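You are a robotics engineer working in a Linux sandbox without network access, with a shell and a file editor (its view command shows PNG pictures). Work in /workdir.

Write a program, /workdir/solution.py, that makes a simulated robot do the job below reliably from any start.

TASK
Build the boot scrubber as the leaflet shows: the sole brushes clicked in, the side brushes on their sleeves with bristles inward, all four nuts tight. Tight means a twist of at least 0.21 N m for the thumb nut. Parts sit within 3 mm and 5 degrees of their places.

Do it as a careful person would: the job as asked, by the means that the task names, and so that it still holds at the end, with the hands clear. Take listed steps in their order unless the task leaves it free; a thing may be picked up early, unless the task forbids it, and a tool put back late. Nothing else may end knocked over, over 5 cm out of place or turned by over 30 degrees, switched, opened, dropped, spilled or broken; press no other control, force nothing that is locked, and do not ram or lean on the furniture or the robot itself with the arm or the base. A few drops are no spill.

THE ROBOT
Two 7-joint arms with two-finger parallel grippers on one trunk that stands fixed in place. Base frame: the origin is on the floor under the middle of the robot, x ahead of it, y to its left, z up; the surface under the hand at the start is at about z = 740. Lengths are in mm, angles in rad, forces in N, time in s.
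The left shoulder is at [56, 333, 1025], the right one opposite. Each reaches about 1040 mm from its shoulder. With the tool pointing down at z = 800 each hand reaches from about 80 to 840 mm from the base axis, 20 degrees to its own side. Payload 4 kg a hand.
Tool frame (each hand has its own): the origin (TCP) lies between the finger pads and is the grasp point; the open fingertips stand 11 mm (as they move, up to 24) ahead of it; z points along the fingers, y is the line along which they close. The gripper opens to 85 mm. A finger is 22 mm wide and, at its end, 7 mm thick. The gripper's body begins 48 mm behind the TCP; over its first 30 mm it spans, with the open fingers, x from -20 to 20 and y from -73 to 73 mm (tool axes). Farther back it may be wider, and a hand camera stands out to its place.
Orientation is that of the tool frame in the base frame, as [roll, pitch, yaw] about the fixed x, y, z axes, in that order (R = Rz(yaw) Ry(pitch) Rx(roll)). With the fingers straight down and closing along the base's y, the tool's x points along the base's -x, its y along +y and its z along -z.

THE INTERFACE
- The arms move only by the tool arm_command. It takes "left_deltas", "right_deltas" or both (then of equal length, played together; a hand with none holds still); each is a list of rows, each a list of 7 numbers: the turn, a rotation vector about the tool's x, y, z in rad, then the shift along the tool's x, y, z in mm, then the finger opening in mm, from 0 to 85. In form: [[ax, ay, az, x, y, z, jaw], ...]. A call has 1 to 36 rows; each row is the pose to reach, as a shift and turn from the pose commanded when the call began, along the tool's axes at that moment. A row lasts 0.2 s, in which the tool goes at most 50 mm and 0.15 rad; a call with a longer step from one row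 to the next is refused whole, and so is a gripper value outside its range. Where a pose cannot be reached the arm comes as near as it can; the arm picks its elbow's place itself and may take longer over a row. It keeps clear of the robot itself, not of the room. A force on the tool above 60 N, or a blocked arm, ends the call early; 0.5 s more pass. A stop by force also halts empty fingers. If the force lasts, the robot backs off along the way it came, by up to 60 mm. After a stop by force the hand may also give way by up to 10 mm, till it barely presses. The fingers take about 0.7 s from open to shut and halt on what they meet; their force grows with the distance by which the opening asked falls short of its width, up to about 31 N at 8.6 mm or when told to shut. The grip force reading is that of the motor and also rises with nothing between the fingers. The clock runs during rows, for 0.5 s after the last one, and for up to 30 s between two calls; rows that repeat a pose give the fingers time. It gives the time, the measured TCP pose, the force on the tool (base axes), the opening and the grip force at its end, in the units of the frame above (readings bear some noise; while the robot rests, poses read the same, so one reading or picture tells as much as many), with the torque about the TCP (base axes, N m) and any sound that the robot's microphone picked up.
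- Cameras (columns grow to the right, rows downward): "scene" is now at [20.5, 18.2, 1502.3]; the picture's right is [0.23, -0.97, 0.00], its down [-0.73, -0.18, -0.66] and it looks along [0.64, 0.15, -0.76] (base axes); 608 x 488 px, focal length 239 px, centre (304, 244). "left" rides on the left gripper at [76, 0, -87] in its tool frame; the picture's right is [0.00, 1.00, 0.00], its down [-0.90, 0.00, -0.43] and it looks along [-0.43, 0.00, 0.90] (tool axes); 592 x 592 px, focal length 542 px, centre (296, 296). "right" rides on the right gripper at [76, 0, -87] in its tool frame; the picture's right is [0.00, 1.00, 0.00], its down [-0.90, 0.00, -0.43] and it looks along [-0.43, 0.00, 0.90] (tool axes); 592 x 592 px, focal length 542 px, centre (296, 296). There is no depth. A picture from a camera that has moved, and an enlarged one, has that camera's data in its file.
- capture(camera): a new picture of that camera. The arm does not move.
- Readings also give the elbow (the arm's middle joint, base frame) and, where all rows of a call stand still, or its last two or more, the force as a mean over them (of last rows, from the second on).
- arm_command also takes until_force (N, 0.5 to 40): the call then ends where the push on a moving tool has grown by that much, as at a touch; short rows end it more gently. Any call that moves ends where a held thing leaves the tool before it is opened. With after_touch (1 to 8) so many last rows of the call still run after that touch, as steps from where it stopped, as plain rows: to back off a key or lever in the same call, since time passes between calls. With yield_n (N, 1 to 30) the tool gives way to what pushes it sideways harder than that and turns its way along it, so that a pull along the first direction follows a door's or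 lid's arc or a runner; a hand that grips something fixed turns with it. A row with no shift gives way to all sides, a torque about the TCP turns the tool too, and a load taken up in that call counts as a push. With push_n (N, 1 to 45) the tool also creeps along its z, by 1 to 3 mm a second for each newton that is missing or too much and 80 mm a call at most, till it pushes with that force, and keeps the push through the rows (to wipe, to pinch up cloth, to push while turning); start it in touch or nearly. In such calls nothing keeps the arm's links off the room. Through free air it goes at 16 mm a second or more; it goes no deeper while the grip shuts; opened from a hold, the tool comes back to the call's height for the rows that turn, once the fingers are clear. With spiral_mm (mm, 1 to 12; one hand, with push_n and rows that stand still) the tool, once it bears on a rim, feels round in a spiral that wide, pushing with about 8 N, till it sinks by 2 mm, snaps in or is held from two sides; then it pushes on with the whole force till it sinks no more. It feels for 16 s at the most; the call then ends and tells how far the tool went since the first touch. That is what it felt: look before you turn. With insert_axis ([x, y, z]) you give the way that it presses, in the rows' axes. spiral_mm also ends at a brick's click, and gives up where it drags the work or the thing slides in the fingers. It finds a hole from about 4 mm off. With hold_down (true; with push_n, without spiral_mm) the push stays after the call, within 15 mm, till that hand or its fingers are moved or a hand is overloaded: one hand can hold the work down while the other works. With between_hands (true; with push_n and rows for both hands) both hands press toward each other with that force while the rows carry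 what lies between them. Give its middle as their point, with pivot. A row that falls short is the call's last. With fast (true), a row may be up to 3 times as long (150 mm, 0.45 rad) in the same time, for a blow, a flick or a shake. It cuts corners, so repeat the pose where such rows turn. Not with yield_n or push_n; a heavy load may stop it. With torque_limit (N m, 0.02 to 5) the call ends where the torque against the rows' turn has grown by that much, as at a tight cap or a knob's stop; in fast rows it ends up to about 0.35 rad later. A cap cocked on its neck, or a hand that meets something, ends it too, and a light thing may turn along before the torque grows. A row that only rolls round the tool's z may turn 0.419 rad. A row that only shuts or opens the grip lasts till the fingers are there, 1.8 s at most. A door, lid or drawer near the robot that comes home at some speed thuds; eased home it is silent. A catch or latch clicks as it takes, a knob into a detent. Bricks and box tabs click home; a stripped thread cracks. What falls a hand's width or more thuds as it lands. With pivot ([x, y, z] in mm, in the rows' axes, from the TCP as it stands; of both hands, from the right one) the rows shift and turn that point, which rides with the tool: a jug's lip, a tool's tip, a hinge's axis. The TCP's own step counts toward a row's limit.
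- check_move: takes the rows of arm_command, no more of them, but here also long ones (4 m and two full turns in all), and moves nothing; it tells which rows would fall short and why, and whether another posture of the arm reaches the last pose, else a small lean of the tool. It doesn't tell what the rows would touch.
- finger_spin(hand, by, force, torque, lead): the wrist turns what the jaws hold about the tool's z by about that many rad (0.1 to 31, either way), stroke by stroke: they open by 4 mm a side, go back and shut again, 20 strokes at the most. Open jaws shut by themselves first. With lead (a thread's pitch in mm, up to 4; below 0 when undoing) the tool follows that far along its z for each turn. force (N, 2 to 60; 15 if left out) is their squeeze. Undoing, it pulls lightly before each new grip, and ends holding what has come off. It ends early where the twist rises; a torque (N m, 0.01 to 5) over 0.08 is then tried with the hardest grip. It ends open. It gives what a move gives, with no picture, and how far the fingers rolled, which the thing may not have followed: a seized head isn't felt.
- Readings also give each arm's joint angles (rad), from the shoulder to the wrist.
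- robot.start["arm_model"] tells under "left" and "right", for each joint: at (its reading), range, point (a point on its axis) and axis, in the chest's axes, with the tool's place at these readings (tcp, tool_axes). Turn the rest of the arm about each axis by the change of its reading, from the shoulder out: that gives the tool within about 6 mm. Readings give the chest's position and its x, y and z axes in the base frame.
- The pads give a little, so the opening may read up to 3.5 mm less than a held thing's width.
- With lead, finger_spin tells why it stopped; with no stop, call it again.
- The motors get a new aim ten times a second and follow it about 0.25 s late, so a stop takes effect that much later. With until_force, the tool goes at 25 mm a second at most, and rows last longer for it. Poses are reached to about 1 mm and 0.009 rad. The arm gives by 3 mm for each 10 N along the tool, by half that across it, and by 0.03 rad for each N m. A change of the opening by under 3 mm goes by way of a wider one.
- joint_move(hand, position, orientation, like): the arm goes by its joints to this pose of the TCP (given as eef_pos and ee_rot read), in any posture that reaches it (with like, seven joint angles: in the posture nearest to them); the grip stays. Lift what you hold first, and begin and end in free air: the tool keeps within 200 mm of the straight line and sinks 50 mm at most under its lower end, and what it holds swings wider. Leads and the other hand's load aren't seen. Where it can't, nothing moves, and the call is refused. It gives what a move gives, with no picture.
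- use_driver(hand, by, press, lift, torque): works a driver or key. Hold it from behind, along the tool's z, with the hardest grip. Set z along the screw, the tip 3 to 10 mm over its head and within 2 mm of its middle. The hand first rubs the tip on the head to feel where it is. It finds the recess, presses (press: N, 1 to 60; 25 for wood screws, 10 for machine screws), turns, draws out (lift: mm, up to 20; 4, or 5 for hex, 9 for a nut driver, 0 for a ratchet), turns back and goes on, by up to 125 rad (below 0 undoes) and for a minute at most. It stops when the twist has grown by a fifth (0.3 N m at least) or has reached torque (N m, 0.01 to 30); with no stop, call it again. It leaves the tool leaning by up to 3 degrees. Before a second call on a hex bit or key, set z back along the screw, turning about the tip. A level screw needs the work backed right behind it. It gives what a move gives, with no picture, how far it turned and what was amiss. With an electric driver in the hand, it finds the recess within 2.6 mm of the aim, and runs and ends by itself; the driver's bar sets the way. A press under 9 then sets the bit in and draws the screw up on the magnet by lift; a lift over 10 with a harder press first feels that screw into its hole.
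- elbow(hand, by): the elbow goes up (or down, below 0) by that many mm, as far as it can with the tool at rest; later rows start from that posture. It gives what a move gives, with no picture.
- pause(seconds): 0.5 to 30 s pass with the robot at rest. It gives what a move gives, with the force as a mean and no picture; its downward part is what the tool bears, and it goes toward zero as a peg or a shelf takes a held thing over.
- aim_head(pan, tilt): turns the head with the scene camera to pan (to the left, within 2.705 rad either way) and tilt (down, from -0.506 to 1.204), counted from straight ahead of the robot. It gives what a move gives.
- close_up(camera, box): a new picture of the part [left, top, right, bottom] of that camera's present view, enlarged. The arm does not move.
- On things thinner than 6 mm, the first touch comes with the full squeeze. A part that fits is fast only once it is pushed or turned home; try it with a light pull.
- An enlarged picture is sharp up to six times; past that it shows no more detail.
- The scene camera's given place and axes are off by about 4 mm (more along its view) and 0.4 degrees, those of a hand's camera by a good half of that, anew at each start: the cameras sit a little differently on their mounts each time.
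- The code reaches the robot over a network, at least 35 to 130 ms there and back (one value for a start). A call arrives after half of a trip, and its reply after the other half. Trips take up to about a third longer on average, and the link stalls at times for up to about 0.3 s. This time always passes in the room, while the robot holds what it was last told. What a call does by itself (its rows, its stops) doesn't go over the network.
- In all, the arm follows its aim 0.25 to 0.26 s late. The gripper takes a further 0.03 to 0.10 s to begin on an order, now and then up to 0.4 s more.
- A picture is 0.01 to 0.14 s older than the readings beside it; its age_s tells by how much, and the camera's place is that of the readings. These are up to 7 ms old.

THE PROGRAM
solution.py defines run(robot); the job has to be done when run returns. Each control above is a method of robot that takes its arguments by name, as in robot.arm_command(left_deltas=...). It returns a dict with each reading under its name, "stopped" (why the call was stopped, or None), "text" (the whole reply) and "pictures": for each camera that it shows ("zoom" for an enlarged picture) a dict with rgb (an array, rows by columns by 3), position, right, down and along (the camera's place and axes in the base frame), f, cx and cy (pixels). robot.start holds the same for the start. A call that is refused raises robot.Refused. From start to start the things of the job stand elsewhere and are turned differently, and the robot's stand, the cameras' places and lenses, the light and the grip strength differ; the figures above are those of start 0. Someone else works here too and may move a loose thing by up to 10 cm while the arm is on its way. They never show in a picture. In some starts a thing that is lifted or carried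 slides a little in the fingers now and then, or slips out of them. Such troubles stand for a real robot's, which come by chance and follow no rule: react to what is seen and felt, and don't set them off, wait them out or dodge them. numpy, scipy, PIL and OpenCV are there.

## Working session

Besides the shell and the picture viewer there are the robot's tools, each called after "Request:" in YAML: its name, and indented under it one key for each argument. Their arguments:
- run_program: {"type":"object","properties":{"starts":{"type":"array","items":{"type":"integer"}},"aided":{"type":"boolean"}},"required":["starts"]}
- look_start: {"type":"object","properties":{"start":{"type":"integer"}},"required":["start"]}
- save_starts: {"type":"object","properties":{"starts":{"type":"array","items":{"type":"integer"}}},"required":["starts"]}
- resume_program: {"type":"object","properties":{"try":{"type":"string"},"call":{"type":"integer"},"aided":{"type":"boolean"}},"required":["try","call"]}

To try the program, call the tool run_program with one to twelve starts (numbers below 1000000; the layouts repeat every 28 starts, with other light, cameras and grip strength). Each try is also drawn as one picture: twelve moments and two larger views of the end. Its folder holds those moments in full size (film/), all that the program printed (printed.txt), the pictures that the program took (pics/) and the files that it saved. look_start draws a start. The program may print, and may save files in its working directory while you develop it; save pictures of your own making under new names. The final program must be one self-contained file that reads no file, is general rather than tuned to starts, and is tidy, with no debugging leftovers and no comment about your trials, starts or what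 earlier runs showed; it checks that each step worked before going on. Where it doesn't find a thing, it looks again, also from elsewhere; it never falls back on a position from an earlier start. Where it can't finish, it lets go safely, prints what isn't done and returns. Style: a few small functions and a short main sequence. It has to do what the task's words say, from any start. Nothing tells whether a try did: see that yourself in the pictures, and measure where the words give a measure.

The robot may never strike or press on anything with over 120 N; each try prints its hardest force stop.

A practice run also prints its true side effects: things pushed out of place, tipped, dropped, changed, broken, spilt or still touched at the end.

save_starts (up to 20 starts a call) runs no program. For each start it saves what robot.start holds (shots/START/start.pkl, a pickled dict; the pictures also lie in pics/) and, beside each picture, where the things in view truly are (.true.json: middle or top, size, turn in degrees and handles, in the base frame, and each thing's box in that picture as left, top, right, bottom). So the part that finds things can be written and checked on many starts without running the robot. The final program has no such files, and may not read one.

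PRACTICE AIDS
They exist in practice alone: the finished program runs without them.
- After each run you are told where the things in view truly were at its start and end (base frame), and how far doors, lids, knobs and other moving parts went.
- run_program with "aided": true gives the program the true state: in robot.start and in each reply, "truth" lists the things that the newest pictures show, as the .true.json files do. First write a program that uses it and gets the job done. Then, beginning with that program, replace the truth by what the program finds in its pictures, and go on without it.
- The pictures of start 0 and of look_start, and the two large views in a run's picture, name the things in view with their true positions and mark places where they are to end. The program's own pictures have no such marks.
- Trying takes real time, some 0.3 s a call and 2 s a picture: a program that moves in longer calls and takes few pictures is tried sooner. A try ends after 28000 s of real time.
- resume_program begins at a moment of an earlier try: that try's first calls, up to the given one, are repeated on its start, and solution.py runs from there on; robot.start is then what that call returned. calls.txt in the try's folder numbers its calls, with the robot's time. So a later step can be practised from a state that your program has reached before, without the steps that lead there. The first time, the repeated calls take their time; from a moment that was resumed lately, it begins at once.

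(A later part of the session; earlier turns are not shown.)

```bash
cd /workdir && cat dev/p6_job.py; cat dev/log.py dev/notight.py dev/drop.py
```

```text
# ---------------------------------------------------------------- handling

def sight(job, thing, view):
    """Finds the thing in a hand camera's picture; tells whether it is about where it was taken to be."""
    found = detect(view, thing.kind, (thing.middle[:2] - 40, thing.middle[:2] + 40), 2, rise=1.5, expected=[thing.pose])
    seen = next((one for one in found if min(job.loose, key=one.gap) is thing), None)
    if seen is None:
        job.refuted.append(thing)
        raise Trouble(f"a {thing.kind.name} is not where it was")
    gap, thing.pose = min(((abs(apply(seen.pose @ twin, thing.kind.body) - thing.solids[0]).max(), seen.pose @ twin)
                           for twin in thing.kind.twins), key=lambda entry: entry[0])
    return gap < 16


def take(job, thing, grip):
    """Takes the thing up. False if it turned out to stand elsewhere, so that the plan must be made anew."""
    arm, kind = job.use(grip.arm), thing.kind

    def tool(back=0.0):
        return grip.tool(thing) @ frame((0, 0, -back))

    arm.jaw, job.last_handled = grip.hold.opening, thing.middle
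    arm.travel(backed(tool()))
    arm.settle(backed(tool()), 5)
    views = [arm.look()]
    if not sight(job, thing, views[0]):
        return False
    arm.move(tool(50), 25)
    pose, support = refine(views + [arm.look()], thing, reach=3, rise=3)
    if support < 0.5:
        job.refuted.append(thing)
        raise Trouble(f"a {kind.name} is not where it was")
    thing.pose = pose
    arm.settle(tool(42), 1.2)
    if arm.feel(tool(), 25, 8):
        job.refuted.append(thing)
        raise Trouble(f"the fingers met something on their way to a {kind.name}")
    arm.settle(tool(), 1.2)
    arm.seize(kind, grip.hold)
    job.loose.remove(thing)
    arm.held, arm.hold = Thing(kind, np.linalg.inv(grip.hold.tool)), grip.hold
    if job.over_plate(thing) and arm.feel(arm.lifted(arm.pose), 25, 10, yield_n=3):
        arm.grip(grip.hold.opening)
        raise Trouble(f"a {kind.name} is caught on the scrubber")
    arm.rise()
    return True


def check_hold(arm):
    """Measures how the thing sits in the fingers."""
    def place(numbers, _):
        return arm.pose @ frame(numbers[:3], numbers[3:]) @ arm.held.pose

    view, spread = arm.look(), np.array([1, 0.2, 1, 0.003, 0.015, 0.003]) / 3
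    tried = [fit_outline([view], arm.held.kind, place, spread * reach, reach) for reach in (3, 14)]
    numbers, support = tried[int(tried[1][1] > tried[0][1] + 0.04)]
    if support < 0.5 or abs(arm.read("width") - arm.hold.width) > 3:
        raise Trouble(f"a {arm.held.kind.name} has shifted too far in the fingers")
    arm.held.pose = frame(numbers[:3], numbers[3:]) @ arm.held.pose


def let_go(arm):
    arm.grip(arm.hold.opening)
    arm.rise()


def set_down(job, spot, grip):
    arm, tool = grip.arm, grip.tool(spot)
    arm.travel(tool)
    if not arm.feel(raised(tool, 6), 25, 6):
        arm.feel(raised(tool, -12), 6, 3)
    job.loose.append(spot)
    let_go(arm)


def relay(job, thing, **wishes):
    """Moves a thing to a better spot; tells whether there was one."""
    plan = relay_plan(job, thing, **wishes)
    if plan and take(job, thing, plan[0]):
        set_down(job, *plan[1:])
    return bool(plan)


def insert(job, place, grip):
    """Brings the held part down on its place. It is let go only once it is there."""
    arm, kind = grip.arm, place.kind

    def tool(height):
        return job.at(place, height).pose @ grip.twin @ np.linalg.inv(arm.held.pose)

    def height():
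        return (arm.pose @ arm.held.pose)[2, 3] - job.at(place).pose[2, 3]

    def lower(to, speed, force):
        return height() > to + 1 and arm.feel(raised(arm.pose, to - height()), speed, force, yield_n=2)

    arm.heard = ""
    for _ in range(3):
        arm.travel(tool(0))
        check_hold(arm)
        if arm.feel(tool(kind.entry + 4), 25, 7):
            raise Trouble(f"a {kind.name} met something on its way to its place")
        arm.settle(tool(kind.entry + 4), 0.8)
        for _ in range(2):
            if not (lower(max(kind.entry - 10, kind.let_go), 6, 7) or lower(kind.let_go + 5, 25, 9) or lower(-8, 6, 6)):
                raise Trouble(f"a {kind.name} found nothing to rest on")
            for feeling_round in (False, True):
                if feeling_round:
                    arm.play([np.zeros(6)] * 3, push_n=10 if kind is SOLE else 6, spiral_mm=4)
                if "snap" in arm.heard if kind is SOLE else height() < kind.let_go + 2.5:
                    return let_go(arm)
    raise Trouble(f"a {kind.name} would not go into its place")


def confirm(job, place, arm):
    """Looks that a part sits in its place, and returns it."""
    tool = arm.viewpoint(job.at(place).middle, heading_and_lean(arm.pose)[0], 250)
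    if tool is not None:
        arm.travel(tool)
    view = arm.look()
    part = seated(job, place, view)
    if part is None:
        raise Trouble(f"a {place.kind.name} is not in its place")
    if place not in job.filled:
        job.filled.append(place)
    check_plate(job, view)
    return part


def cheapest(grips):
    return min(filter(None, grips), key=lambda grip: grip.cost + grip.hold.cost, default=None)


def press_home(job, place):
    """Presses on a sole brush that has fallen into its frame; tells whether it then sits as low as it should."""
    sole = job.at(place)
    grip = cheapest(best_grip(arm, sole, SOLE.holds[0], job.obstacles(), False) for arm in job.arms)
    if grip is None:
        return False
    arm = job.use(grip.arm)
    tool = grip.tool(sole)
    tool[2, 3] = sole.cloud[:, 2].max() + fingertip(4)
    arm.jaw = 4
    arm.travel(tool)
    pressed = not arm.feel(raised(tool, 8), 25, 6) and arm.feel(raised(tool, -10), 5, 10)
    home = pressed and arm.pose[2, 3] < tool[2, 3] + 1.5
    arm.rise()
    return home


def bring_plate_near(job):
    """One step toward having the plate within reach: clears its way, or draws it by its middle frame."""
    shift, in_way = pull_plan(job)
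    if in_way:
        swept = [job.plate.cloud + share * shift[:3, 3] for share in (0.5, 1, 1.2)]
        if not any(relay(job, thing, keep_free=swept) for thing in in_way):
            raise Trouble("the plate's way can't be cleared")
        return
    handle = job.at(PLACES[1]) if PLACES[1] in job.filled else Thing(FRAME, job.plate.pose)
    posts = np.vstack([apply(job.plate.pose, filled(post)) for post in PLATE.bulk[1:]])
    obstacles = np.vstack([posts, *[thing.cloud for thing in job.loose + job.fixtures]])
    grips = [best_grip(arm, handle, hold, obstacles, True) for hold, arm in product(handle.kind.holds[:9], job.arms)]
    grip = cheapest(grip for grip in grips if grip and grip.arm.strain(shift @ grip.tool(handle)) < np.inf)
    if grip is None:
        raise Trouble("no hand can draw the plate")
    arm, tool = job.use(grip.arm), grip.tool(handle)
    arm.jaw, job.surveyed = grip.hold.opening, False
    arm.travel(backed(tool))
    check_plate(job, arm.look())
    if arm.feel(tool, 25, 8):
        raise Trouble("the fingers met something on their way to the plate")
    arm.settle(tool)
    arm.seize(handle.kind, grip.hold)
    arm.feel(shift @ arm.pose, 25, 30)
    arm.grip(grip.hold.opening)
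    arm.rise()


def advance(job, kind):
    """One step toward fitting a part of this kind. One that lies on the plate or stands on end comes first."""
    places = job.open_places(kind)
    things = [thing for thing in job.loose if thing.kind is kind]
    if len(things) < len(places):
        return search(job, kind)
    urgent = [thing for thing in things if job.over_plate(thing) or thing.cloud[:, 2].max() > TABLE + 100]
    if not urgent and plate_strain(job, job.plate.pose) == np.inf:
        return bring_plate_near(job)
    things = urgent or things
    plans = [(plan, thing, place) for thing, place in product(things, places)
             if (plan := direct_plan(job, thing, place, job.obstacles(thing)))]
    if plans:
        (_, pick, put), thing, place = min(plans, key=lambda entry: entry[0][0])
        if take(job, thing, pick):
            insert(job, place, put)
            confirm(job, place, put.arm)
    elif not any(relay(job, thing, places=places) for thing in things):
        neighbours = [other for other in job.loose if 0 < other.gap(things[0]) < 130]
        if not any(relay(job, other, keep_free=[grown(things[0].cloud, 40)]) for other in neighbours):
            raise Trouble(f"no hand can get at a {kind.name}")


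def tighten(job, place):
    grip = cheapest(best_grip(arm, job.at(place, NUT.let_go), NUT.holds[0], job.obstacles(), False) for arm in job.arms)
    if grip is None:
        return bring_plate_near(job)
    arm, seat = job.use(grip.arm), job.at(place)
    arm.jaw = grip.hold.opening
    tool = raised(grip.tool(seat), np.clip(confirm(job, place, arm).middle[2] - seat.middle[2], 0, NUT.let_go - 1))
    arm.travel(tool)
    if arm.feel(tool, 25, 8):
        raise Trouble("the fingers met something on their way to a nut")
    arm.settle(tool)
    while "stopped:" not in arm.reply["text"] and arm.pose[2, 3] > grip.tool(seat)[2, 3] - 2:
        arm.call("finger_spin", hand=arm.side, by=31, lead=THREAD_PITCH, torque=NUT_TORQUE)
    arm.jaw, twisted = arm.read("width"), "rose to the torque" in arm.reply["text"]
    arm.rise()
    if not twisted or confirm(job, place, arm).middle[2] > seat.middle[2] + 3:
        raise Trouble("a nut would not tighten")
    job.tight.append(place)


def recover(job):
    """Looks at the whole table anew and frees the hands."""
    for arm in job.arms:
        if arm.jaw == 0 and not arm.held:
            arm.grip(min(arm.read("width") + 13, 85))
    survey(job)
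    for arm in job.arms:
        if arm.held:
            found = find_spot(job, Thing(arm.held.kind, arm.pose @ arm.held.pose),
                              lambda holds_here: [Grip(0, arm, arm.hold, None)] * (arm.hold in holds_here), job.obstacles())
            if not found:
                raise Trouble(f"there is no room to put a {arm.held.kind.name} down")
            set_down(job, *found[1:])
            survey(job)


def persist(job, finished, step, *arguments):
    """Repeats a step till its aim is reached, looking at the whole table anew after any trouble."""
    troubles, job.doubt = [], 0
    for _ in range(80):
        try:
            if finished():
                return
            step(job, *arguments) if job.surveyed else recover(job)
        except Trouble as trouble:
            print("trouble:", trouble)
            troubles.append(str(trouble))
            job.surveyed, job.doubt = False, troubles.count(str(trouble))
            if job.doubt > 6:
                raise
    raise Trouble("the job is not getting on")


def leave(arm):
    """Lets down whatever the hand still holds, and takes the arm out of the way."""
    with suppress(Trouble):
        if arm.held:
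            arm.feel(raised(arm.pose, TABLE - arm.pose[2, 3]), 25, 6)
            let_go(arm)
    with suppress(Trouble):
        arm.park()


def run(robot):
    job = Job(robot)
    try:
        for arm in job.arms:
            persist(job, lambda: arm.calibrated, calibrate_hand, arm)
        job.surveyed = False
        for kind in (SOLE, SLEEVE, SIDE, NUT):
            persist(job, lambda: not job.open_places(kind), advance, kind)
        for place in PLACES[-4:]:
            persist(job, lambda: place in job.tight, tighten, place)
        print("The boot scrubber is built.")
    except Trouble:
        print("Not fitted:", [place.kind.name for place in job.open_places()], "- nuts not tight:", 4 - len(job.tight))
    for arm in job.arms:
        leave(arm)


# ---- DEV HOOKS
import pickle, time, builtins, traceback, os
np.set_printoptions(precision=2, suppress=True, linewidth=200)
LOG = open('log.txt', 'w'); ST = dict(n=0, clock=0, depth=0, truth={})
def log(*a):
    LOG.write(f"{ST['clock']:7.1f} " + ' ' * ST['depth'] + ' '.join(str(x) for x in a) + '\n'); LOG.flush()
def pz(p):
    if p[2, 2] < -0.3:
        h, l = heading_and_lean(p); return f"{p[:3,3].round(1)} h{np.degrees(h):.1f} l{np.degrees(l).round(1)}"
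    return f"{p[:3,3].round(2)} y{np.degrees(np.arctan2(-p[0,1],p[1,1])):.2f} t{np.degrees(np.arccos(min(1,p[2,2]))):.0f}"
def show(a):
    if isinstance(a, Thing): return f"<{a.kind.name} {pz(a.pose)}>"
    if isinstance(a, Grip): return f"<{a.arm.side} c{a.cost:.1f} hold {pz(a.hold.tool)}>"
    if isinstance(a, Arm): return a.side
    if isinstance(a, Kind): return a.name
    return ''
def traced(name):
    f = globals()[name]
    def g(*a, **k):
        log('>', name, *[s for s in map(show, a) if s]); ST['depth'] += 1; t = time.process_time()
        try: r = f(*a, **k)
        except Trouble as e:
            if not hasattr(e, 'logged'): log('!! TROUBLE', e); e.logged = 1
            raise
        finally: ST['depth'] -= 1
        if name in ('survey', 'search'):
            j = a[0]; pk = lambda ts: [(t.kind.name, t.pose) for t in ts]
            pickle.dump(dict(plate=j.plate.pose, fixtures=pk(j.fixtures), loose=pk(j.loose), filled=[PLACES.index(p) for p in j.filled], extent=j.extent, clutter=j.clutter), open(f"job{ST['clock']:.0f}.pkl", 'wb'))
            odd = {(t['name'][:9], tuple(t['centre']), t['tilt']) for t in ST.get('lasttruth') or [] if t['name'] in ('sole brush', 'side brush', 'thumb nut', 'spacer sleeve') and t['tilt'] > 2}
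            if odd: log('  truth odd', odd)
        if name == 'survey':
            for t in [a[0].plate] + a[0].fixtures + a[0].loose: log('   ', show(t))
            log('extent', a[0].extent.ravel(), 'filled', len(a[0].filled))
        if name in ('measure_plate', 'calibrate_hand'): log('    plate', pz(a[0].plate.pose))
        if name == 'check_hold': log('    held dev', (a[0].held.pose @ a[0].hold.tool)[:3, 3], np.degrees(cv2.Rodrigues((a[0].held.pose @ a[0].hold.tool)[:3, :3])[0].ravel()))
        return r
    globals()[name] = g
for _n in 'survey search calibrate_hand measure_plate check_plate take check_hold set_down relay insert confirm bring_plate_near tighten press_home'.split():
    if _n in globals(): traced(_n)
_vi = View.__init__
def _view(self, picture, pose):
    _vi(self, picture, pose); ST['n'] += 1; self.id = ST['n']
    cv2.imwrite(f'v{self.id:03d}.png', picture['rgb'][..., ::-1])
    pickle.dump(dict(pose=pose, f=picture['f'], cx=picture['cx'], cy=picture['cy'], tool=ST.get('tool'), width=ST.get('width'), truth=ST.get('lasttruth')), open(f'v{self.id:03d}.pkl', 'wb'))
View.__init__ = _view
_fo = fit_outline; FITS = []
def fit_outline(views, kind, place, spread, reach):
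    n, sup = _fo(views, kind, place, spread, reach)
    FITS.append(dict(ids=[v.id for v in views], kind=kind.name, poses=[place(n, v) for v in views], cams=[v.pose for v in views], sup=sup, det=ST.get('det')))
    if not ST.get('det'): log('  fit', kind.name, [v.id for v in views], f'sup {sup:.2f}', np.array(n).round(3).tolist())
    return n, sup
_de = detect
def detect(view, kind, *a, **k):
    ST['det'] = 1; i = len(FITS); r = _de(view, kind, *a, **k); ST['det'] = 0
    log('  detect', kind.name, view.id, len(r), sorted([round(float(f['sup']), 2) for f in FITS[i:]])[::-1]); return r
_ds = detect_stray
def detect_stray(views, kind, *a, **k):
    pickle.dump(dict(spot=a[0], obs=a[1], hidden=[v.hidden for v in views]), open(f'stray{views[0].id}.pkl', 'wb'))
    ST['det'] = 1; i = len(FITS); t = time.process_time(); r = _ds(views, kind, *a, **k); ST['det'] = 0
    log('  stray', kind.name, [v.id for v in views], show(r), sorted([round(float(f['sup']), 2) for f in FITS[i:]])[::-1], f'{time.process_time()-t:.0f}s'); return r
class Spy:
    def __init__(s, r): s.r = r; s.start = r.start; s.Refused = r.Refused; s.k = 0
    def __getattr__(s, name):
        def f(**k):
            r = getattr(s.r, name)(**k); s.k += 1
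            if r.get('clock') is not None: ST['clock'] = r['clock']; ST['last'] = r
            side = k.get('hand') or next((x[:-7] for x in k if x.endswith('_deltas')), None)
            if name == 'capture':
                ST['lasttruth'] = r.get('truth'); c = k['camera']; l = ST.get('last')
                if c != 'scene': ST['tool'] = frame(l[c + '_eef_pos'], Rotation.from_euler('xyz', l[c + '_ee_rot']).as_rotvec()); ST['width'] = l[c + '_width']
            extra = [l.replace('the force on the tool changed by as much as was asked','force').split('; the commanded')[0][:170] for l in r['text'].split('\n') if (l.startswith(('stop', 'heard', 'the ', 'fingers', 'strokes')) or 'short' in l) and not l.startswith('stops so far')]
            if side:
                p = frame(r[side + '_eef_pos'], Rotation.from_euler('xyz', r[side + '_ee_rot']).as_rotvec())
                log(f'. #{s.k}', side[0], name[:5], len(k.get(side + '_deltas', [])), {a: b for a, b in k.items() if a in ('until_force', 'push_n')} or '', pz(p), 'F', r[side + '_contact_force'], 'w', r[side + '_width'], 'q', np.round(r[side + '_joint angles'], 1).tolist(), *extra)
            elif extra and name == 'pause': log('. pause', *extra)
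            return r
        return f
_run = run
def print(*a): log('PRINT', *a)
def run(robot):
    try: _run(Spy(robot))
    except Exception: log(traceback.format_exc()); builtins.print(traceback.format_exc()[-600:])
    finally: pickle.dump(FITS, open('fits.pkl', 'wb')); log('cpu', time.process_time())
def tighten(job, place): job.tight.append(place)

# ---- DEV: deliberate drops
_travel = Arm.travel; DROP = dict(n={}, rng=None)
def _dropping(self, target):
    if DROP['rng'] is None: DROP['rng'] = np.random.default_rng(int(abs(self.robot.start['right_eef_pos'][1]) * 10) + DROP_SEED)
    rng = DROP['rng']
    if self.held and DROP['n'].get(self.held.kind, 0) < DROP_MAX[self.held.kind.name] and rng.random() < 0.45:
        kind = self.held.kind; DROP['n'][kind] = DROP['n'].get(kind, 0) + 1
        way = self.line(target, 20); f = rng.choice([0, rng.uniform(0.5, 1), 1]); pose = way[int(f * (len(way) - 1))]
        tilted = pose @ frame(turn=(*rng.normal(size=2) * 0.22, 0))
        _travel(self, tilted if self.strain(self.lifted(tilted)) < np.inf else pose)
        self.grip(self.hold.opening); self.call('pause', seconds=1)
        raise Trouble(f'DROPPED a {kind.name} at {f:.1f}')
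    _travel(self, target)
Arm.travel = _dropping
DROP_SEED = 0
DROP_MAX = {'sole brush': 2, 'sleeve': 1, 'side brush': 1, 'nut': 1}
```

```bash
cd /workdir && cat dev/sum.sh dev/lg.sh; ls runs | tail -20
```

```text
#!/bin/sh
# sum.sh NNN : one block per start
for d in /workdir/runs/$1_start*; do echo "== $(basename $d) $(tail -1 $d/log.txt | cut -c1-20) ins $(grep -c '> insert' $d/log.txt) rel $(grep -c '> set_down' $d/log.txt) spiral $(grep -c push_n $d/log.txt) $(grep -o 'heard: [a-z]*' $d/log.txt | sort | uniq -c | tr -s ' \n' ' ')"; grep "PRINT\|Error\|File" $d/log.txt | sed 's/ *PRINT//; s/trouble: //' | cut -c1-110; done
#!/bin/sh
# lg.sh RUN : short log
grep -v '\. #\|     <\|detect\|> check_plate\|> recover\|> measure' /workdir/runs/$1/log.txt | cut -c1-${2:-150}
015_start0
015_start1
015_start18
015_start26
015_start4
015_start9
016_start1
016_start18
016_start19
016_start26
016_start4
016_start9
017_start10
017_start15
017_start18
017_start21
017_start26
017_start3
017_start4
017_start7
```

```bash
cd /workdir && grep -n "TROUBLE\|truth odd\|PRINT\|stray" runs/017_start21/log.txt | cut -c1-220 | head -60
```

```text
19:   39.7   truth odd {('spacer sl', (446.0, 477.0, 750.0), 90)}
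79:  141.8   truth odd {('spacer sl', (446.0, 477.0, 750.0), 90)}
135:  223.6  !! TROUBLE DROPPED a sole brush at 0.0
136:  223.6 PRINT trouble: DROPPED a sole brush at 0.0
158:  249.6   truth odd {('sole brus', (666.0, 233.0, 756.0), 97), ('spacer sl', (446.0, 477.0, 750.0), 90)}
194:  306.1   !! TROUBLE DROPPED a sole brush at 0.0
195:  306.1 PRINT trouble: DROPPED a sole brush at 0.0
216:  331.6   truth odd {('sole brus', (666.0, 233.0, 756.0), 97), ('sole brus', (705.0, -30.0, 759.0), 85), ('spacer sl', (446.0, 477.0, 750.0), 90)}
268:  426.9   !! TROUBLE a sole brush slipped from the fingers
269:  426.9 PRINT trouble: a sole brush slipped from the fingers
291:  454.6   truth odd {('sole brus', (705.0, -30.0, 759.0), 85), ('sole brus', (650.0, 218.0, 762.0), 180), ('spacer sl', (446.0, 477.0, 750.0), 90)}
318:  485.9   !! TROUBLE a sole brush slipped from the fingers
319:  485.9 PRINT trouble: a sole brush slipped from the fingers
341:  509.8   truth odd {('sole brus', (667.0, 188.0, 756.0), 97), ('sole brus', (705.0, -30.0, 759.0), 85), ('spacer sl', (446.0, 477.0, 750.0), 90)}
364:  539.0   !! TROUBLE the left arm did not arrive: stopped in row 4 (left hand): the force on the tool passed its limit at 60 N (the readings are from after the stop); the commanded pose is now the measured one
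365:  539.0 PRINT trouble: the left arm did not arrive: stopped in row 4 (left hand): the force on the tool passed its limit at 60 N (the readings are from after the stop); the commanded pose is now the measured one
387:  566.5   truth odd {('sole brus', (667.0, 188.0, 756.0), 97), ('sole brus', (710.0, -31.0, 760.0), 85), ('spacer sl', (446.0, 477.0, 750.0), 90)}
481:  754.7   !! TROUBLE the fingers met something on their way to a sole brush
482:  754.7 PRINT trouble: the fingers met something on their way to a sole brush
503:  785.8   truth odd {('sole brus', (667.0, 188.0, 756.0), 97), ('spacer sl', (446.0, 477.0, 750.0), 90)}
523:  823.8    stray sole brush [70, 71, 72, 73] <sole brush [682.43 171.97 756.63] y-132.65 t97> [0.98, 0.92, 0.83, 0.73, 0.68, 0.51, 0.45, 0.41, 0.34, 0.33, 0.3, 0.26, 0.25, 0.21, 0.17, 0.15] 29s
524:  823.8   truth odd {('sole brus', (667.0, 188.0, 756.0), 97), ('spacer sl', (446.0, 477.0, 750.0), 90)}
538:  883.8   !! TROUBLE the fingers missed a sole brush
539:  883.8 PRINT trouble: the fingers missed a sole brush
564:  924.0   truth odd {('sole brus', (685.0, 172.0, 756.0), 97), ('spacer sl', (446.0, 477.0, 750.0), 90)}
663: 1124.2  !! TROUBLE DROPPED a sleeve at 0.9
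664: 1124.2 PRINT trouble: DROPPED a sleeve at 0.9
688: 1147.9   truth odd {('spacer sl', (501.0, 184.0, 750.0), 90), ('spacer sl', (446.0, 477.0, 750.0), 90)}
907: 1530.2  !! TROUBLE DROPPED a side brush at 1.0
908: 1530.2 PRINT trouble: DROPPED a side brush at 1.0
925: 1554.7   truth odd {('side brus', (593.0, 44.0, 822.0), 90)}
939: 1587.6    stray side brush [127, 128, 129, 130]  [0.99, 0.57, 0.38, 0.38, 0.21, 0.2, 0.19, 0.18, 0.18, 0.1, 0.09, 0.08, 0.08, 0.05, 0.04, 0.01] 186s
944: 1639.1    stray side brush [131, 132, 133, 134] <side brush [593.8   22.13 821.77] y175.05 t90> [1.0, 0.28, 0.21, 0.19, 0.19, 0.18, 0.18, 0.18, 0.16, 0.15, 0.15, 0.13, 0.12, 0.12, 0.12, 0.11] 211s
945: 1639.1   truth odd {('side brus', (593.0, 44.0, 822.0), 90)}
1018: 1842.0   !! TROUBLE the plate is not where it was
1019: 1842.0 PRINT trouble: the plate is not where it was
1064: 1910.8  !! TROUBLE DROPPED a nut at 0.0
1065: 1910.8 PRINT trouble: DROPPED a nut at 0.0
1087: 1934.1   truth odd {('thumb nut', (536.0, -119.0, 748.0), 180)}
1250: 2228.9   !! TROUBLE a nut slipped from the fingers
1251: 2228.9 PRINT trouble: a nut slipped from the fingers
1303: 2302.3 PRINT The boot scrubber is built.
```

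```bash
cd /workdir && sed -n 318,392p runs/017_start21/log.txt | cut -c1-240
```

```text
  485.9   !! TROUBLE a sole brush slipped from the fingers
  485.9 PRINT trouble: a sole brush slipped from the fingers
  486.9 . #257 l arm_c 1  [642.9 212.2 912.1] h-146.7 l[ 0.1 24.2] F [-1.0, 0.4, -0.4] w 12.8 q [0.5, 0.6, 0.1, 1.5, 0.4, 0.8, -1.2]
  486.9 > survey
  489.6  . #259 l arm_c 5  [479.7 213.8 979.2] h-146.7 l[-0.2  0.4] F [0.5, -0.1, -0.3] w 12.8 q [0.2, 0.4, -0.0, 1.6, 0.0, 1.1, -0.9]
  493.5  . #261 l arm_c 11  [ 400.5  637.6 1000.5] h-137.8 l[-0.2 -0. ] F [-0.1, 0.0, -0.1] w 12.8 q [-0.6, 0.4, 0.2, 1.5, -0.1, 1.2, 0.1]
  495.7    detect plate 48 1 [0.96, 0.3, 0.3, 0.12, 0.11]
  495.7  > measure_plate
  503.0   . #268 l arm_c 20  [ 579.1   33.9 1020.9] h79.2 l[-0.1 12.5] F [0.0, -0.1, 1.1] w 12.8 q [0.2, 0.7, -0.5, 1.0, 0.1, 1.4, 1.2]
  508.7   . #271 l arm_c 19  [ 552.2  -11.9 1021.8] h-143.7 l[-0.3 12.5] F [0.7, 0.3, 0.7] w 12.8 q [0.8, 0.7, 0.2, 1.0, 0.1, 1.4, -1.3]
  509.8     fit plate [49, 50] sup 0.90 [-0.023, -0.382, -0.0, -0.0, 0.0, -0.001]
  509.8     fit sole brush [49] sup 0.00 [0.0, 0.0, 0.0, 0.0, 0.0, 0.0]
  509.8     fit sole brush [50] sup 0.00 [0.0, 0.0, 0.0, 0.0, 0.0, 0.0]
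  509.8     fit sole brush [49] sup 0.00 [0.0, 0.0, 0.0, 0.0, 0.0, 0.0]
  509.8     fit sole brush [50] sup 0.00 [0.0, 0.0, 0.0, 0.0, 0.0, 0.0]
  509.8      plate [573.88   5.74 740.  ] y88.33 t0
  509.8    fit plate [48] sup 0.96 [0.0, -0.0, 0.0, -0.108, -0.763, -0.216, -0.001, -0.0, -0.0]
  509.8    detect leaflet 48 1 [0.91]
  509.8    detect peg board 48 1 [0.99, 0.37, 0.37, 0.32, 0.25]
  509.8    detect sleeve 48 4 [1.0, 1.0, 1.0, 0.87, 0.77, 0.75, 0.55, 0.53, 0.47, 0.23]
  509.8    detect side brush 48 2 [0.99, 0.99, 0.92, 0.44, 0.43, 0.41, 0.41, 0.41, 0.4, 0.39, 0.38, 0.37, 0.32, 0.31, 0.31, 0.31, 0.29, 0.29, 0.28, 0.26, 0.26, 0.25, 0.25, 0.19]
  509.8    detect sole brush 48 2 [1.0, 0.96, 0.85, 0.85, 0.85, 0.83, 0.74, 0.71, 0.5, 0.47, 0.46, 0.45, 0.41, 0.36, 0.27, 0.27, 0.2]
  509.8    detect nut 48 4 [0.99, 0.99, 0.99, 0.97, 0.78, 0.68, 0.64, 0.64, 0.6, 0.59, 0.59, 0.58, 0.54, 0.54, 0.52, 0.41]
  509.8   truth odd {('sole brus', (667.0, 188.0, 756.0), 97), ('sole brus', (705.0, -30.0, 759.0), 85), ('spacer sl', (446.0, 477.0, 750.0), 90)}
  509.8     <plate [573.88   5.74 740.  ] y88.33 t0>
  509.8     <leaflet [822.6   36.9  740.02] y-92.27 t63>
  509.8     <peg board [538.14 413.34 740.  ] y-0.03 t0>
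  509.8     <sleeve [382.49 471.76 740.  ] y4.40 t0>
  509.8     <sleeve [442.14 313.5  740.  ] y6.87 t0>
  509.8     <sleeve [494.45 216.35 740.  ] y5.01 t0>
  509.8     <sleeve [443.38 453.78 750.  ] y88.83 t90>
  509.8     <side brush [ 358.16 -140.36  740.01] y85.39 t0>
  509.8     <side brush [ 519.32 -361.54  740.01] y11.80 t0>
  509.8     <sole brush [681.6  172.44 758.3 ] y45.53 t97>
  509.8     <sole brush [728.14 -24.09 758.3 ] y104.15 t97>
  509.8     <nut [ 693.72 -167.7   740.  ] y-1.26 t0>
  509.8     <nut [ 502.71 -156.26  740.  ] y-5.63 t0>
  509.8     <nut [ 563.47 -164.16  740.  ] y-2.56 t0>
  509.8     <nut [ 876.36 -254.58  740.  ] y1.03 t0>
  509.8 extent [ 335.16 -606.04  982.1   643.27] filled 1
  509.8 > relay <sole brush [681.6  172.44 758.3 ] y45.53 t97>
  509.8  > take <sole brush [681.6  172.44 758.3 ] y45.53 t97> <left c4.6 hold [-9.54 17.46 22.5 ] y-0.00 t90>
  531.7   . #274 l arm_c 6  [597.4 138.2 900.1] h-131.7 l[-7.5 44.7] F [-0.5, -0.5, 0.6] w 57.9 q [1.1, 0.8, 0.6, 1.7, 0.6, 0.7, -2.0]
  534.1   . #276 l arm_c 3  [598.1 139.7 863.4] h-131.6 l[-7.7 44.6] F [0.4, -0.2, -0.3] w 57.9 q [1.1, 0.8, 0.6, 1.7, 0.6, 0.6, -2.0]
  535.2     detect sole brush 51 1 [1.0, 1.0, 0.43, 0.38, 0.3, 0.26, 0.26, 0.18, 0.14, 0.09, 0.05, 0.04]
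  537.9   . #279 l arm_c 4  [633.7 157.7 835.8] h-132.1 l[-11.   43.8] F [-1.6, 0.6, -0.2] w 57.9 q [1.1, 0.9, 0.7, 1.7, 0.6, 0.4, -2.0] stopped in row 4 (left hand): the force on the tool passed its limit at 60 N (the readings are from aft
  539.0   !! TROUBLE the left arm did not arrive: stopped in row 4 (left hand): the force on the tool passed its limit at 60 N (the readings are from after the stop); the commanded pose is now the measured one
  539.0 PRINT trouble: the left arm did not arrive: stopped in row 4 (left hand): the force on the tool passed its limit at 60 N (the readings are from after the stop); the commanded pose is now the measured one
  539.0 > survey
  542.0  . #282 l arm_c 4  [634.3 157.  899.8] h-131.9 l[-11.   44.2] F [-0.2, 0.1, 0.4] w 57.9 q [1.0, 0.8, 0.7, 1.7, 0.6, 0.6, -1.9]
  545.3  . #284 l arm_c 7  [481.9 158.3 984.9] h-131.8 l[0.1 0.1] F [-0.1, 0.5, 0.5] w 57.9 q [0.5, 0.4, 0.2, 1.6, -0.1, 1.2, -1.2]
  549.6  . #286 l arm_c 13  [395.5 641.3 994.1] h-137.2 l[-0.1 -0.3] F [-0.4, -0.2, 0.4] w 57.9 q [-0.5, 0.4, 0.4, 1.5, -0.2, 1.2, 0.2]
  551.8    detect plate 53 1 [0.94, 0.31, 0.29, 0.29, 0.12]
  551.8  > measure_plate
  559.0   . #293 l arm_c 20  [ 586.5   38.2 1022.3] h79.4 l[ 0.  12.4] F [-0.2, 0.0, 0.1] w 57.9 q [0.2, 0.7, -0.4, 0.9, 0.0, 1.4, 1.2]
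  565.4   . #296 l arm_c 19  [ 559.4   -9.3 1021.2] h-142.7 l[-0.2 12.6] F [0.5, 0.3, 0.0] w 57.9 q [0.8, 0.7, 0.3, 1.0, 0.0, 1.4, -1.3]
  566.5     fit plate [54, 55] sup 0.90 [-0.561, 0.422, -0.001, 0.0, 0.0, 0.001]
  566.5     fit sole brush [54] sup 0.00 [0.0, 0.0, 0.0, 0.0, 0.0, 0.0]
  566.5     fit sole brush [55] sup 0.00 [0.0, 0.0, 0.0, 0.0, 0.0, 0.0]
  566.5     fit sole brush [54] sup 0.00 [0.0, 0.0, 0.0, 0.0, 0.0, 0.0]
  566.5     fit sole brush [55] sup 0.00 [0.0, 0.0, 0.0, 0.0, 0.0, 0.0]
  566.5      plate [582.05  10.99 740.  ] y84.34 t0
  566.5    fit plate [53] sup 0.95 [-0.0, -0.0, -0.0, 0.136, -0.688, 0.318, -0.0, 0.0, 0.0]
  566.5    detect leaflet 53 1 [0.91]
  566.5    detect peg board 53 1 [0.98, 0.38, 0.38, 0.3, 0.2]
  566.5    detect sleeve 53 4 [1.0, 1.0, 1.0, 0.83, 0.82, 0.8, 0.78, 0.55, 0.53, 0.5, 0.48]
  566.5    detect side brush 53 2 [1.0, 0.99, 0.5, 0.45, 0.45, 0.43, 0.42, 0.41, 0.41, 0.4, 0.39, 0.36, 0.36, 0.31, 0.31, 0.3, 0.29, 0.26, 0.21, 0.21, 0.15, 0.13, 0.11, 0.08]
  566.5    detect sole brush 53 2 [1.0, 1.0, 0.81, 0.81, 0.81, 0.81, 0.79, 0.75, 0.44, 0.41, 0.36, 0.35, 0.21, 0.17]
  566.5    detect nut 53 4 [0.99, 0.99, 0.99, 0.97, 0.64, 0.63, 0.62, 0.6, 0.57, 0.56, 0.53, 0.52, 0.51, 0.49, 0.47, 0.46]
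  566.5   truth odd {('sole brus', (667.0, 188.0, 756.0), 97), ('sole brus', (710.0, -31.0, 760.0), 85), ('spacer sl', (446.0, 477.0, 750.0), 90)}
  566.5     <plate [582.05  10.99 740.  ] y84.34 t0>
  566.5     <leaflet [822.28  37.42 740.02] y-92.27 t63>
  566.5     <peg board [537.38 413.75 740.  ] y-0.03 t0>
  566.5     <sleeve [381.65 472.13 740.  ] y-8.28 t0>
  566.5     <sleeve [441.51 313.91 740.  ] y-6.36 t0>
```

```bash
cd /workdir && sed -n 462,482p runs/017_start21/log.txt | cut -c1-240; echo ...; sed -n 503,540p runs/017_start21/log.txt | cut -c1-240 | grep -v "     <"
```

```text
  723.1  . #373 r arm_c 7 {'until_force': 6} [582.2  11.  782.4] h-96.1 l[ 0.1 -0.2] F [0.2, -0.1, 0.7] w 31.8 q [0.3, 1.1, -0.6, 1.1, 0.6, 1.1, 0.5] heard: snap stopped in row 5 (right hand): force
  724.1  . #374 r arm_c 1  [582.1  11.  782.3] h-96.1 l[ 0.1 -0.2] F [0.1, -0.7, 0.0] w 45.2 q [0.3, 1.1, -0.6, 1.1, 0.6, 1.1, 0.5]
  725.9  . #375 r arm_c 6  [582.2  10.5 896.9] h-96.0 l[ 0.1 -0.1] F [-0.7, -0.2, 0.2] w 45.2 q [0.3, 1.0, -0.7, 1.0, 0.5, 1.4, 0.6]
  727.0 > confirm <sole brush [0. 0. 9.] y-0.00 t0> right
  727.8  . #377 r arm_c 1  [583.9   6.8 912.5] h-96.1 l[ 0.1 -0.1] F [1.0, -0.2, 0.4] w 45.2 q [0.3, 0.9, -0.7, 0.9, 0.5, 1.4, 0.6]
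  728.9    fit sole brush [63] sup 1.00 [0.167, 0.079, 1.218, 0.0, -0.0, -0.006]
  728.9  > check_plate
  728.9     fit plate [63] sup 1.00 [0.108, -0.349, -0.001, -0.0, 0.0, 0.001]
  728.9 > relay <sole brush [680.8  172.67 758.3 ] y45.51 t97>
  728.9  > take <sole brush [680.8  172.67 758.3 ] y45.51 t97> <left c4.7 hold [-9.54 17.46 22.5 ] y-0.00 t90>
  732.5   . #381 r arm_c 4  [480.4   8.8 980.3] h-96.0 l[-0.3  0.1] F [-0.6, -0.1, -0.2] w 45.2 q [0.3, 0.7, -0.7, 1.2, 0.5, 1.4, 0.5]
  738.4   . #383 r arm_c 17  [ 401.6 -641.5  998.4] h137.6 l[-0.1 -0.2] F [-0.1, 0.7, 0.4] w 45.2 q [-0.8, 0.4, -0.1, 1.5, 0.1, 1.2, -0.0]
  743.7   . #385 l arm_c 14  [595.3 138.8 899.6] h-131.7 l[-7.9 44.7] F [0.2, -0.1, -0.7] w 57.9 q [1.3, 0.9, 1.0, 1.7, 0.1, 0.6, -1.6]
  746.7   . #387 l arm_c 3  [596.9 138.6 864.8] h-131.2 l[-7.8 44.7] F [0.6, -0.2, 0.0] w 57.9 q [1.3, 1.0, 0.9, 1.7, 0.1, 0.5, -1.6]
  747.8     detect sole brush 64 1 [1.0, 0.99, 0.5, 0.47, 0.31, 0.3, 0.24, 0.21, 0.12, 0.06, 0.03]
  750.4   . #390 l arm_c 4  [645.2 172.9 807.4] h-131.8 l[-7.8 44.8] F [-1.3, 2.4, 0.9] w 57.4 q [1.1, 1.1, 0.9, 1.7, 0.1, 0.4, -1.6]
  751.5     fit sole brush [64, 65] sup 1.00 [-0.007, -0.129, -0.145, 0.0, 0.0, -0.0]
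  752.6   . #393 l arm_c 1  [648.3 177.  802.9] h-131.4 l[-7.7 44.8] F [-3.0, 1.5, 0.8] w 58.2 q [1.1, 1.1, 0.9, 1.7, 0.0, 0.4, -1.6]
  754.7   . #395 l arm_c 9 {'until_force': 8} [649.2 177.3 801.5] h-131.5 l[-7.8 44.7] F [-0.6, -0.2, 0.7] w 58.2 q [1.1, 1.1, 0.9, 1.7, 0.0, 0.4, -1.6] stopped in row 2 (left hand): force
  754.7   !! TROUBLE the fingers met something on their way to a sole brush
  754.7 PRINT trouble: the fingers met something on their way to a sole brush
...
  785.8   truth odd {('sole brus', (667.0, 188.0, 756.0), 97), ('spacer sl', (446.0, 477.0, 750.0), 90)}
  785.8 extent [ 335.16 -606.04  982.1   643.27] filled 2
  785.8 > search sole brush
  810.0  . #415 l arm_c 24  [ 642.6  156.8 1034.7] h40.2 l[-0.1  0.2] F [-0.5, 0.1, -0.8] w 58.2 q [0.1, 0.8, -0.6, 0.7, 0.4, 1.7, 2.0]
  814.1  . #418 l arm_c 11  [ 660.3  201.9 1038.6] h120.6 l[-0.2 12.6] F [0.1, -0.5, -0.6] w 58.2 q [-0.1, 0.7, -0.4, 1.0, 0.1, 1.4, 0.8]
  818.6  . #421 l arm_c 13  [ 650.9  164.3 1036.9] h-148.0 l[-0.3 12.8] F [0.6, 1.0, 0.0] w 58.2 q [0.4, 0.6, 0.1, 1.0, 0.1, 1.4, -0.9]
  822.7  . #424 l arm_c 11  [ 660.5  216.5 1036.7] h-67.5 l[0.2 0.2] F [0.9, -0.4, -1.4] w 58.2 q [0.3, 0.8, 0.3, 0.7, -0.2, 1.7, -2.1]
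  823.8    stray sole brush [70, 71, 72, 73] <sole brush [682.43 171.97 756.63] y-132.65 t97> [0.98, 0.92, 0.83, 0.73, 0.68, 0.51, 0.45, 0.41, 0.34, 0.33, 0.3, 0.26, 0.25, 0.21, 0.17, 0.15] 29s
  823.8   truth odd {('sole brus', (667.0, 188.0, 756.0), 97), ('spacer sl', (446.0, 477.0, 750.0), 90)}
  823.8 > relay <sole brush [682.43 171.97 756.63] y-132.65 t97>
  823.8  > take <sole brush [682.43 171.97 756.63] y-132.65 t97> <right c4.0 hold [-9.5 30.3 30.2] h-26.9 l[64.2 26.2]>
  856.8   . #428 l arm_c 5  [ 480.   216.3 1036.7] h-67.6 l[-0.1 -0.1] F [-0.9, -0.5, 0.7] w 58.2 q [0.5, 0.3, 0.3, 1.5, -0.1, 1.3, -2.1]
  861.5   . #430 l arm_c 11  [ 400.2  639.  1000.9] h-137.6 l[-0.   0.1] F [-0.8, 0.9, -0.8] w 58.2 q [-0.9, 0.4, -0.3, 1.5, 0.1, 1.2, -0.1]
  868.4   . #432 r arm_c 22  [561.4 173.4 912.3] h-118.7 l[-40.6  38.3] F [-1.3, -0.7, -0.5] w 75.2 q [0.9, 0.8, -0.3, 1.6, 1.8, 0.8, -1.4]
  871.6   . #434 r arm_c 4  [560.6 175.7 858.1] h-118.7 l[-40.6  38.3] F [0.0, 1.0, -0.1] w 75.2 q [0.9, 0.9, -0.3, 1.6, 1.9, 0.8, -1.5]
  872.7     detect sole brush 74 1 [1.0, 1.0, 0.71, 0.71, 0.71]
  874.8   . #437 r arm_c 4  [625.5 190.6 811.7] h-118.1 l[-40.7  37.9] F [-0.3, -0.4, -0.1] w 75.2 q [0.8, 1.1, -0.2, 1.4, 1.9, 0.7, -1.5]
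  875.9     fit sole brush [74, 75] sup 1.00 [-0.327, 0.195, -0.085, 0.0, -0.0, -0.0]
  877.0   . #440 r arm_c 1  [632.1 193.4 807.3] h-118.7 l[-40.6  38.1] F [-0.3, -0.2, -0.6] w 75.2 q [0.8, 1.1, -0.2, 1.4, 1.9, 0.7, -1.4]
  880.5   . #442 r arm_c 9 {'until_force': 8} [663.9 203.5 783.1] h-118.1 l[-41.1  38.3] F [0.4, -0.1, 0.2] w 75.2 q [0.8, 1.2, -0.2, 1.3, 1.9, 0.7, -1.4]
  881.3   . #443 r arm_c 1  [665.8 202.5 783.9] h-118.2 l[-40.6  38.1] F [0.0, -0.5, 0.2] w 75.2 q [0.8, 1.2, -0.2, 1.3, 1.9, 0.7, -1.4]
  883.8   . #445 r arm_c 1  [664.9 202.1 784.6] h-118.6 l[-40.6  38.1] F [-0.6, 0.1, 0.6] w 0.4 q [0.8, 1.2, -0.2, 1.3, 1.9, 0.7, -1.4]
  883.8   !! TROUBLE the fingers missed a sole brush
  883.8 PRINT trouble: the fingers missed a sole brush
  884.8 . #446 r arm_c 1  [664.9 202.1 784.4] h-118.6 l[-40.6  38.1] F [0.3, 0.0, -0.5] w 14.0 q [0.8, 1.2, -0.2, 1.3, 1.9, 0.7, -1.4]
```

```bash
cd /workdir && for r in 21 15 7; do echo == $r; grep -B12 "TROUBLE the plate is not" runs/017_start$r/log.txt | cut -c1-170 | grep -v "\. #"; done
```

```text
== 21
 1826.2      held dev [ 0.66 -0.22 -0.26] [-0.52  0.41 -0.14]
 1839.0 > confirm <side brush [78.  0. 59.] y90.00 t0> right
 1842.0    fit side brush [142] sup 0.94 [0.203, 0.048, -0.824, 0.0, -0.0, 0.003]
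 1842.0  > check_plate
 1842.0     fit plate [142] sup 0.08 [-0.126, 0.014, -0.0, 0.0, 0.0, -0.004]
 1842.0   !! TROUBLE the plate is not where it was
== 15
 1034.4 > confirm <side brush [78.  0. 59.] y90.00 t0> right
 1036.8    fit side brush [90] sup 0.92 [0.072, 0.072, -0.47, 0.0, -0.0, 0.002]
 1036.8  > check_plate
 1036.8     fit plate [90] sup 0.00 [0.0, 0.0, 0.0, 0.0, 0.0, 0.0]
 1036.8   !! TROUBLE the plate is not where it was
== 7
 1184.9     fit nut [103] sup 0.81 [-0.417, 0.127, 0.494, 0.01, -0.008, -0.0]
 1184.9      held dev [-0.5   0.01  0.43] [ 0.07 -0.01  0.  ]
 1193.9 > confirm <nut [-92. -66. 103.] y-0.00 t0> right
 1196.8    fit nut [104] sup 0.88 [-0.399, -0.03, 2.11, -0.0, -0.0, -0.01]
 1196.8  > check_plate
 1196.8     fit plate [104] sup 0.62 [0.102, -1.067, 0.0, -0.0, -0.0, 0.016]
 1196.8   !! TROUBLE the plate is not where it was
```

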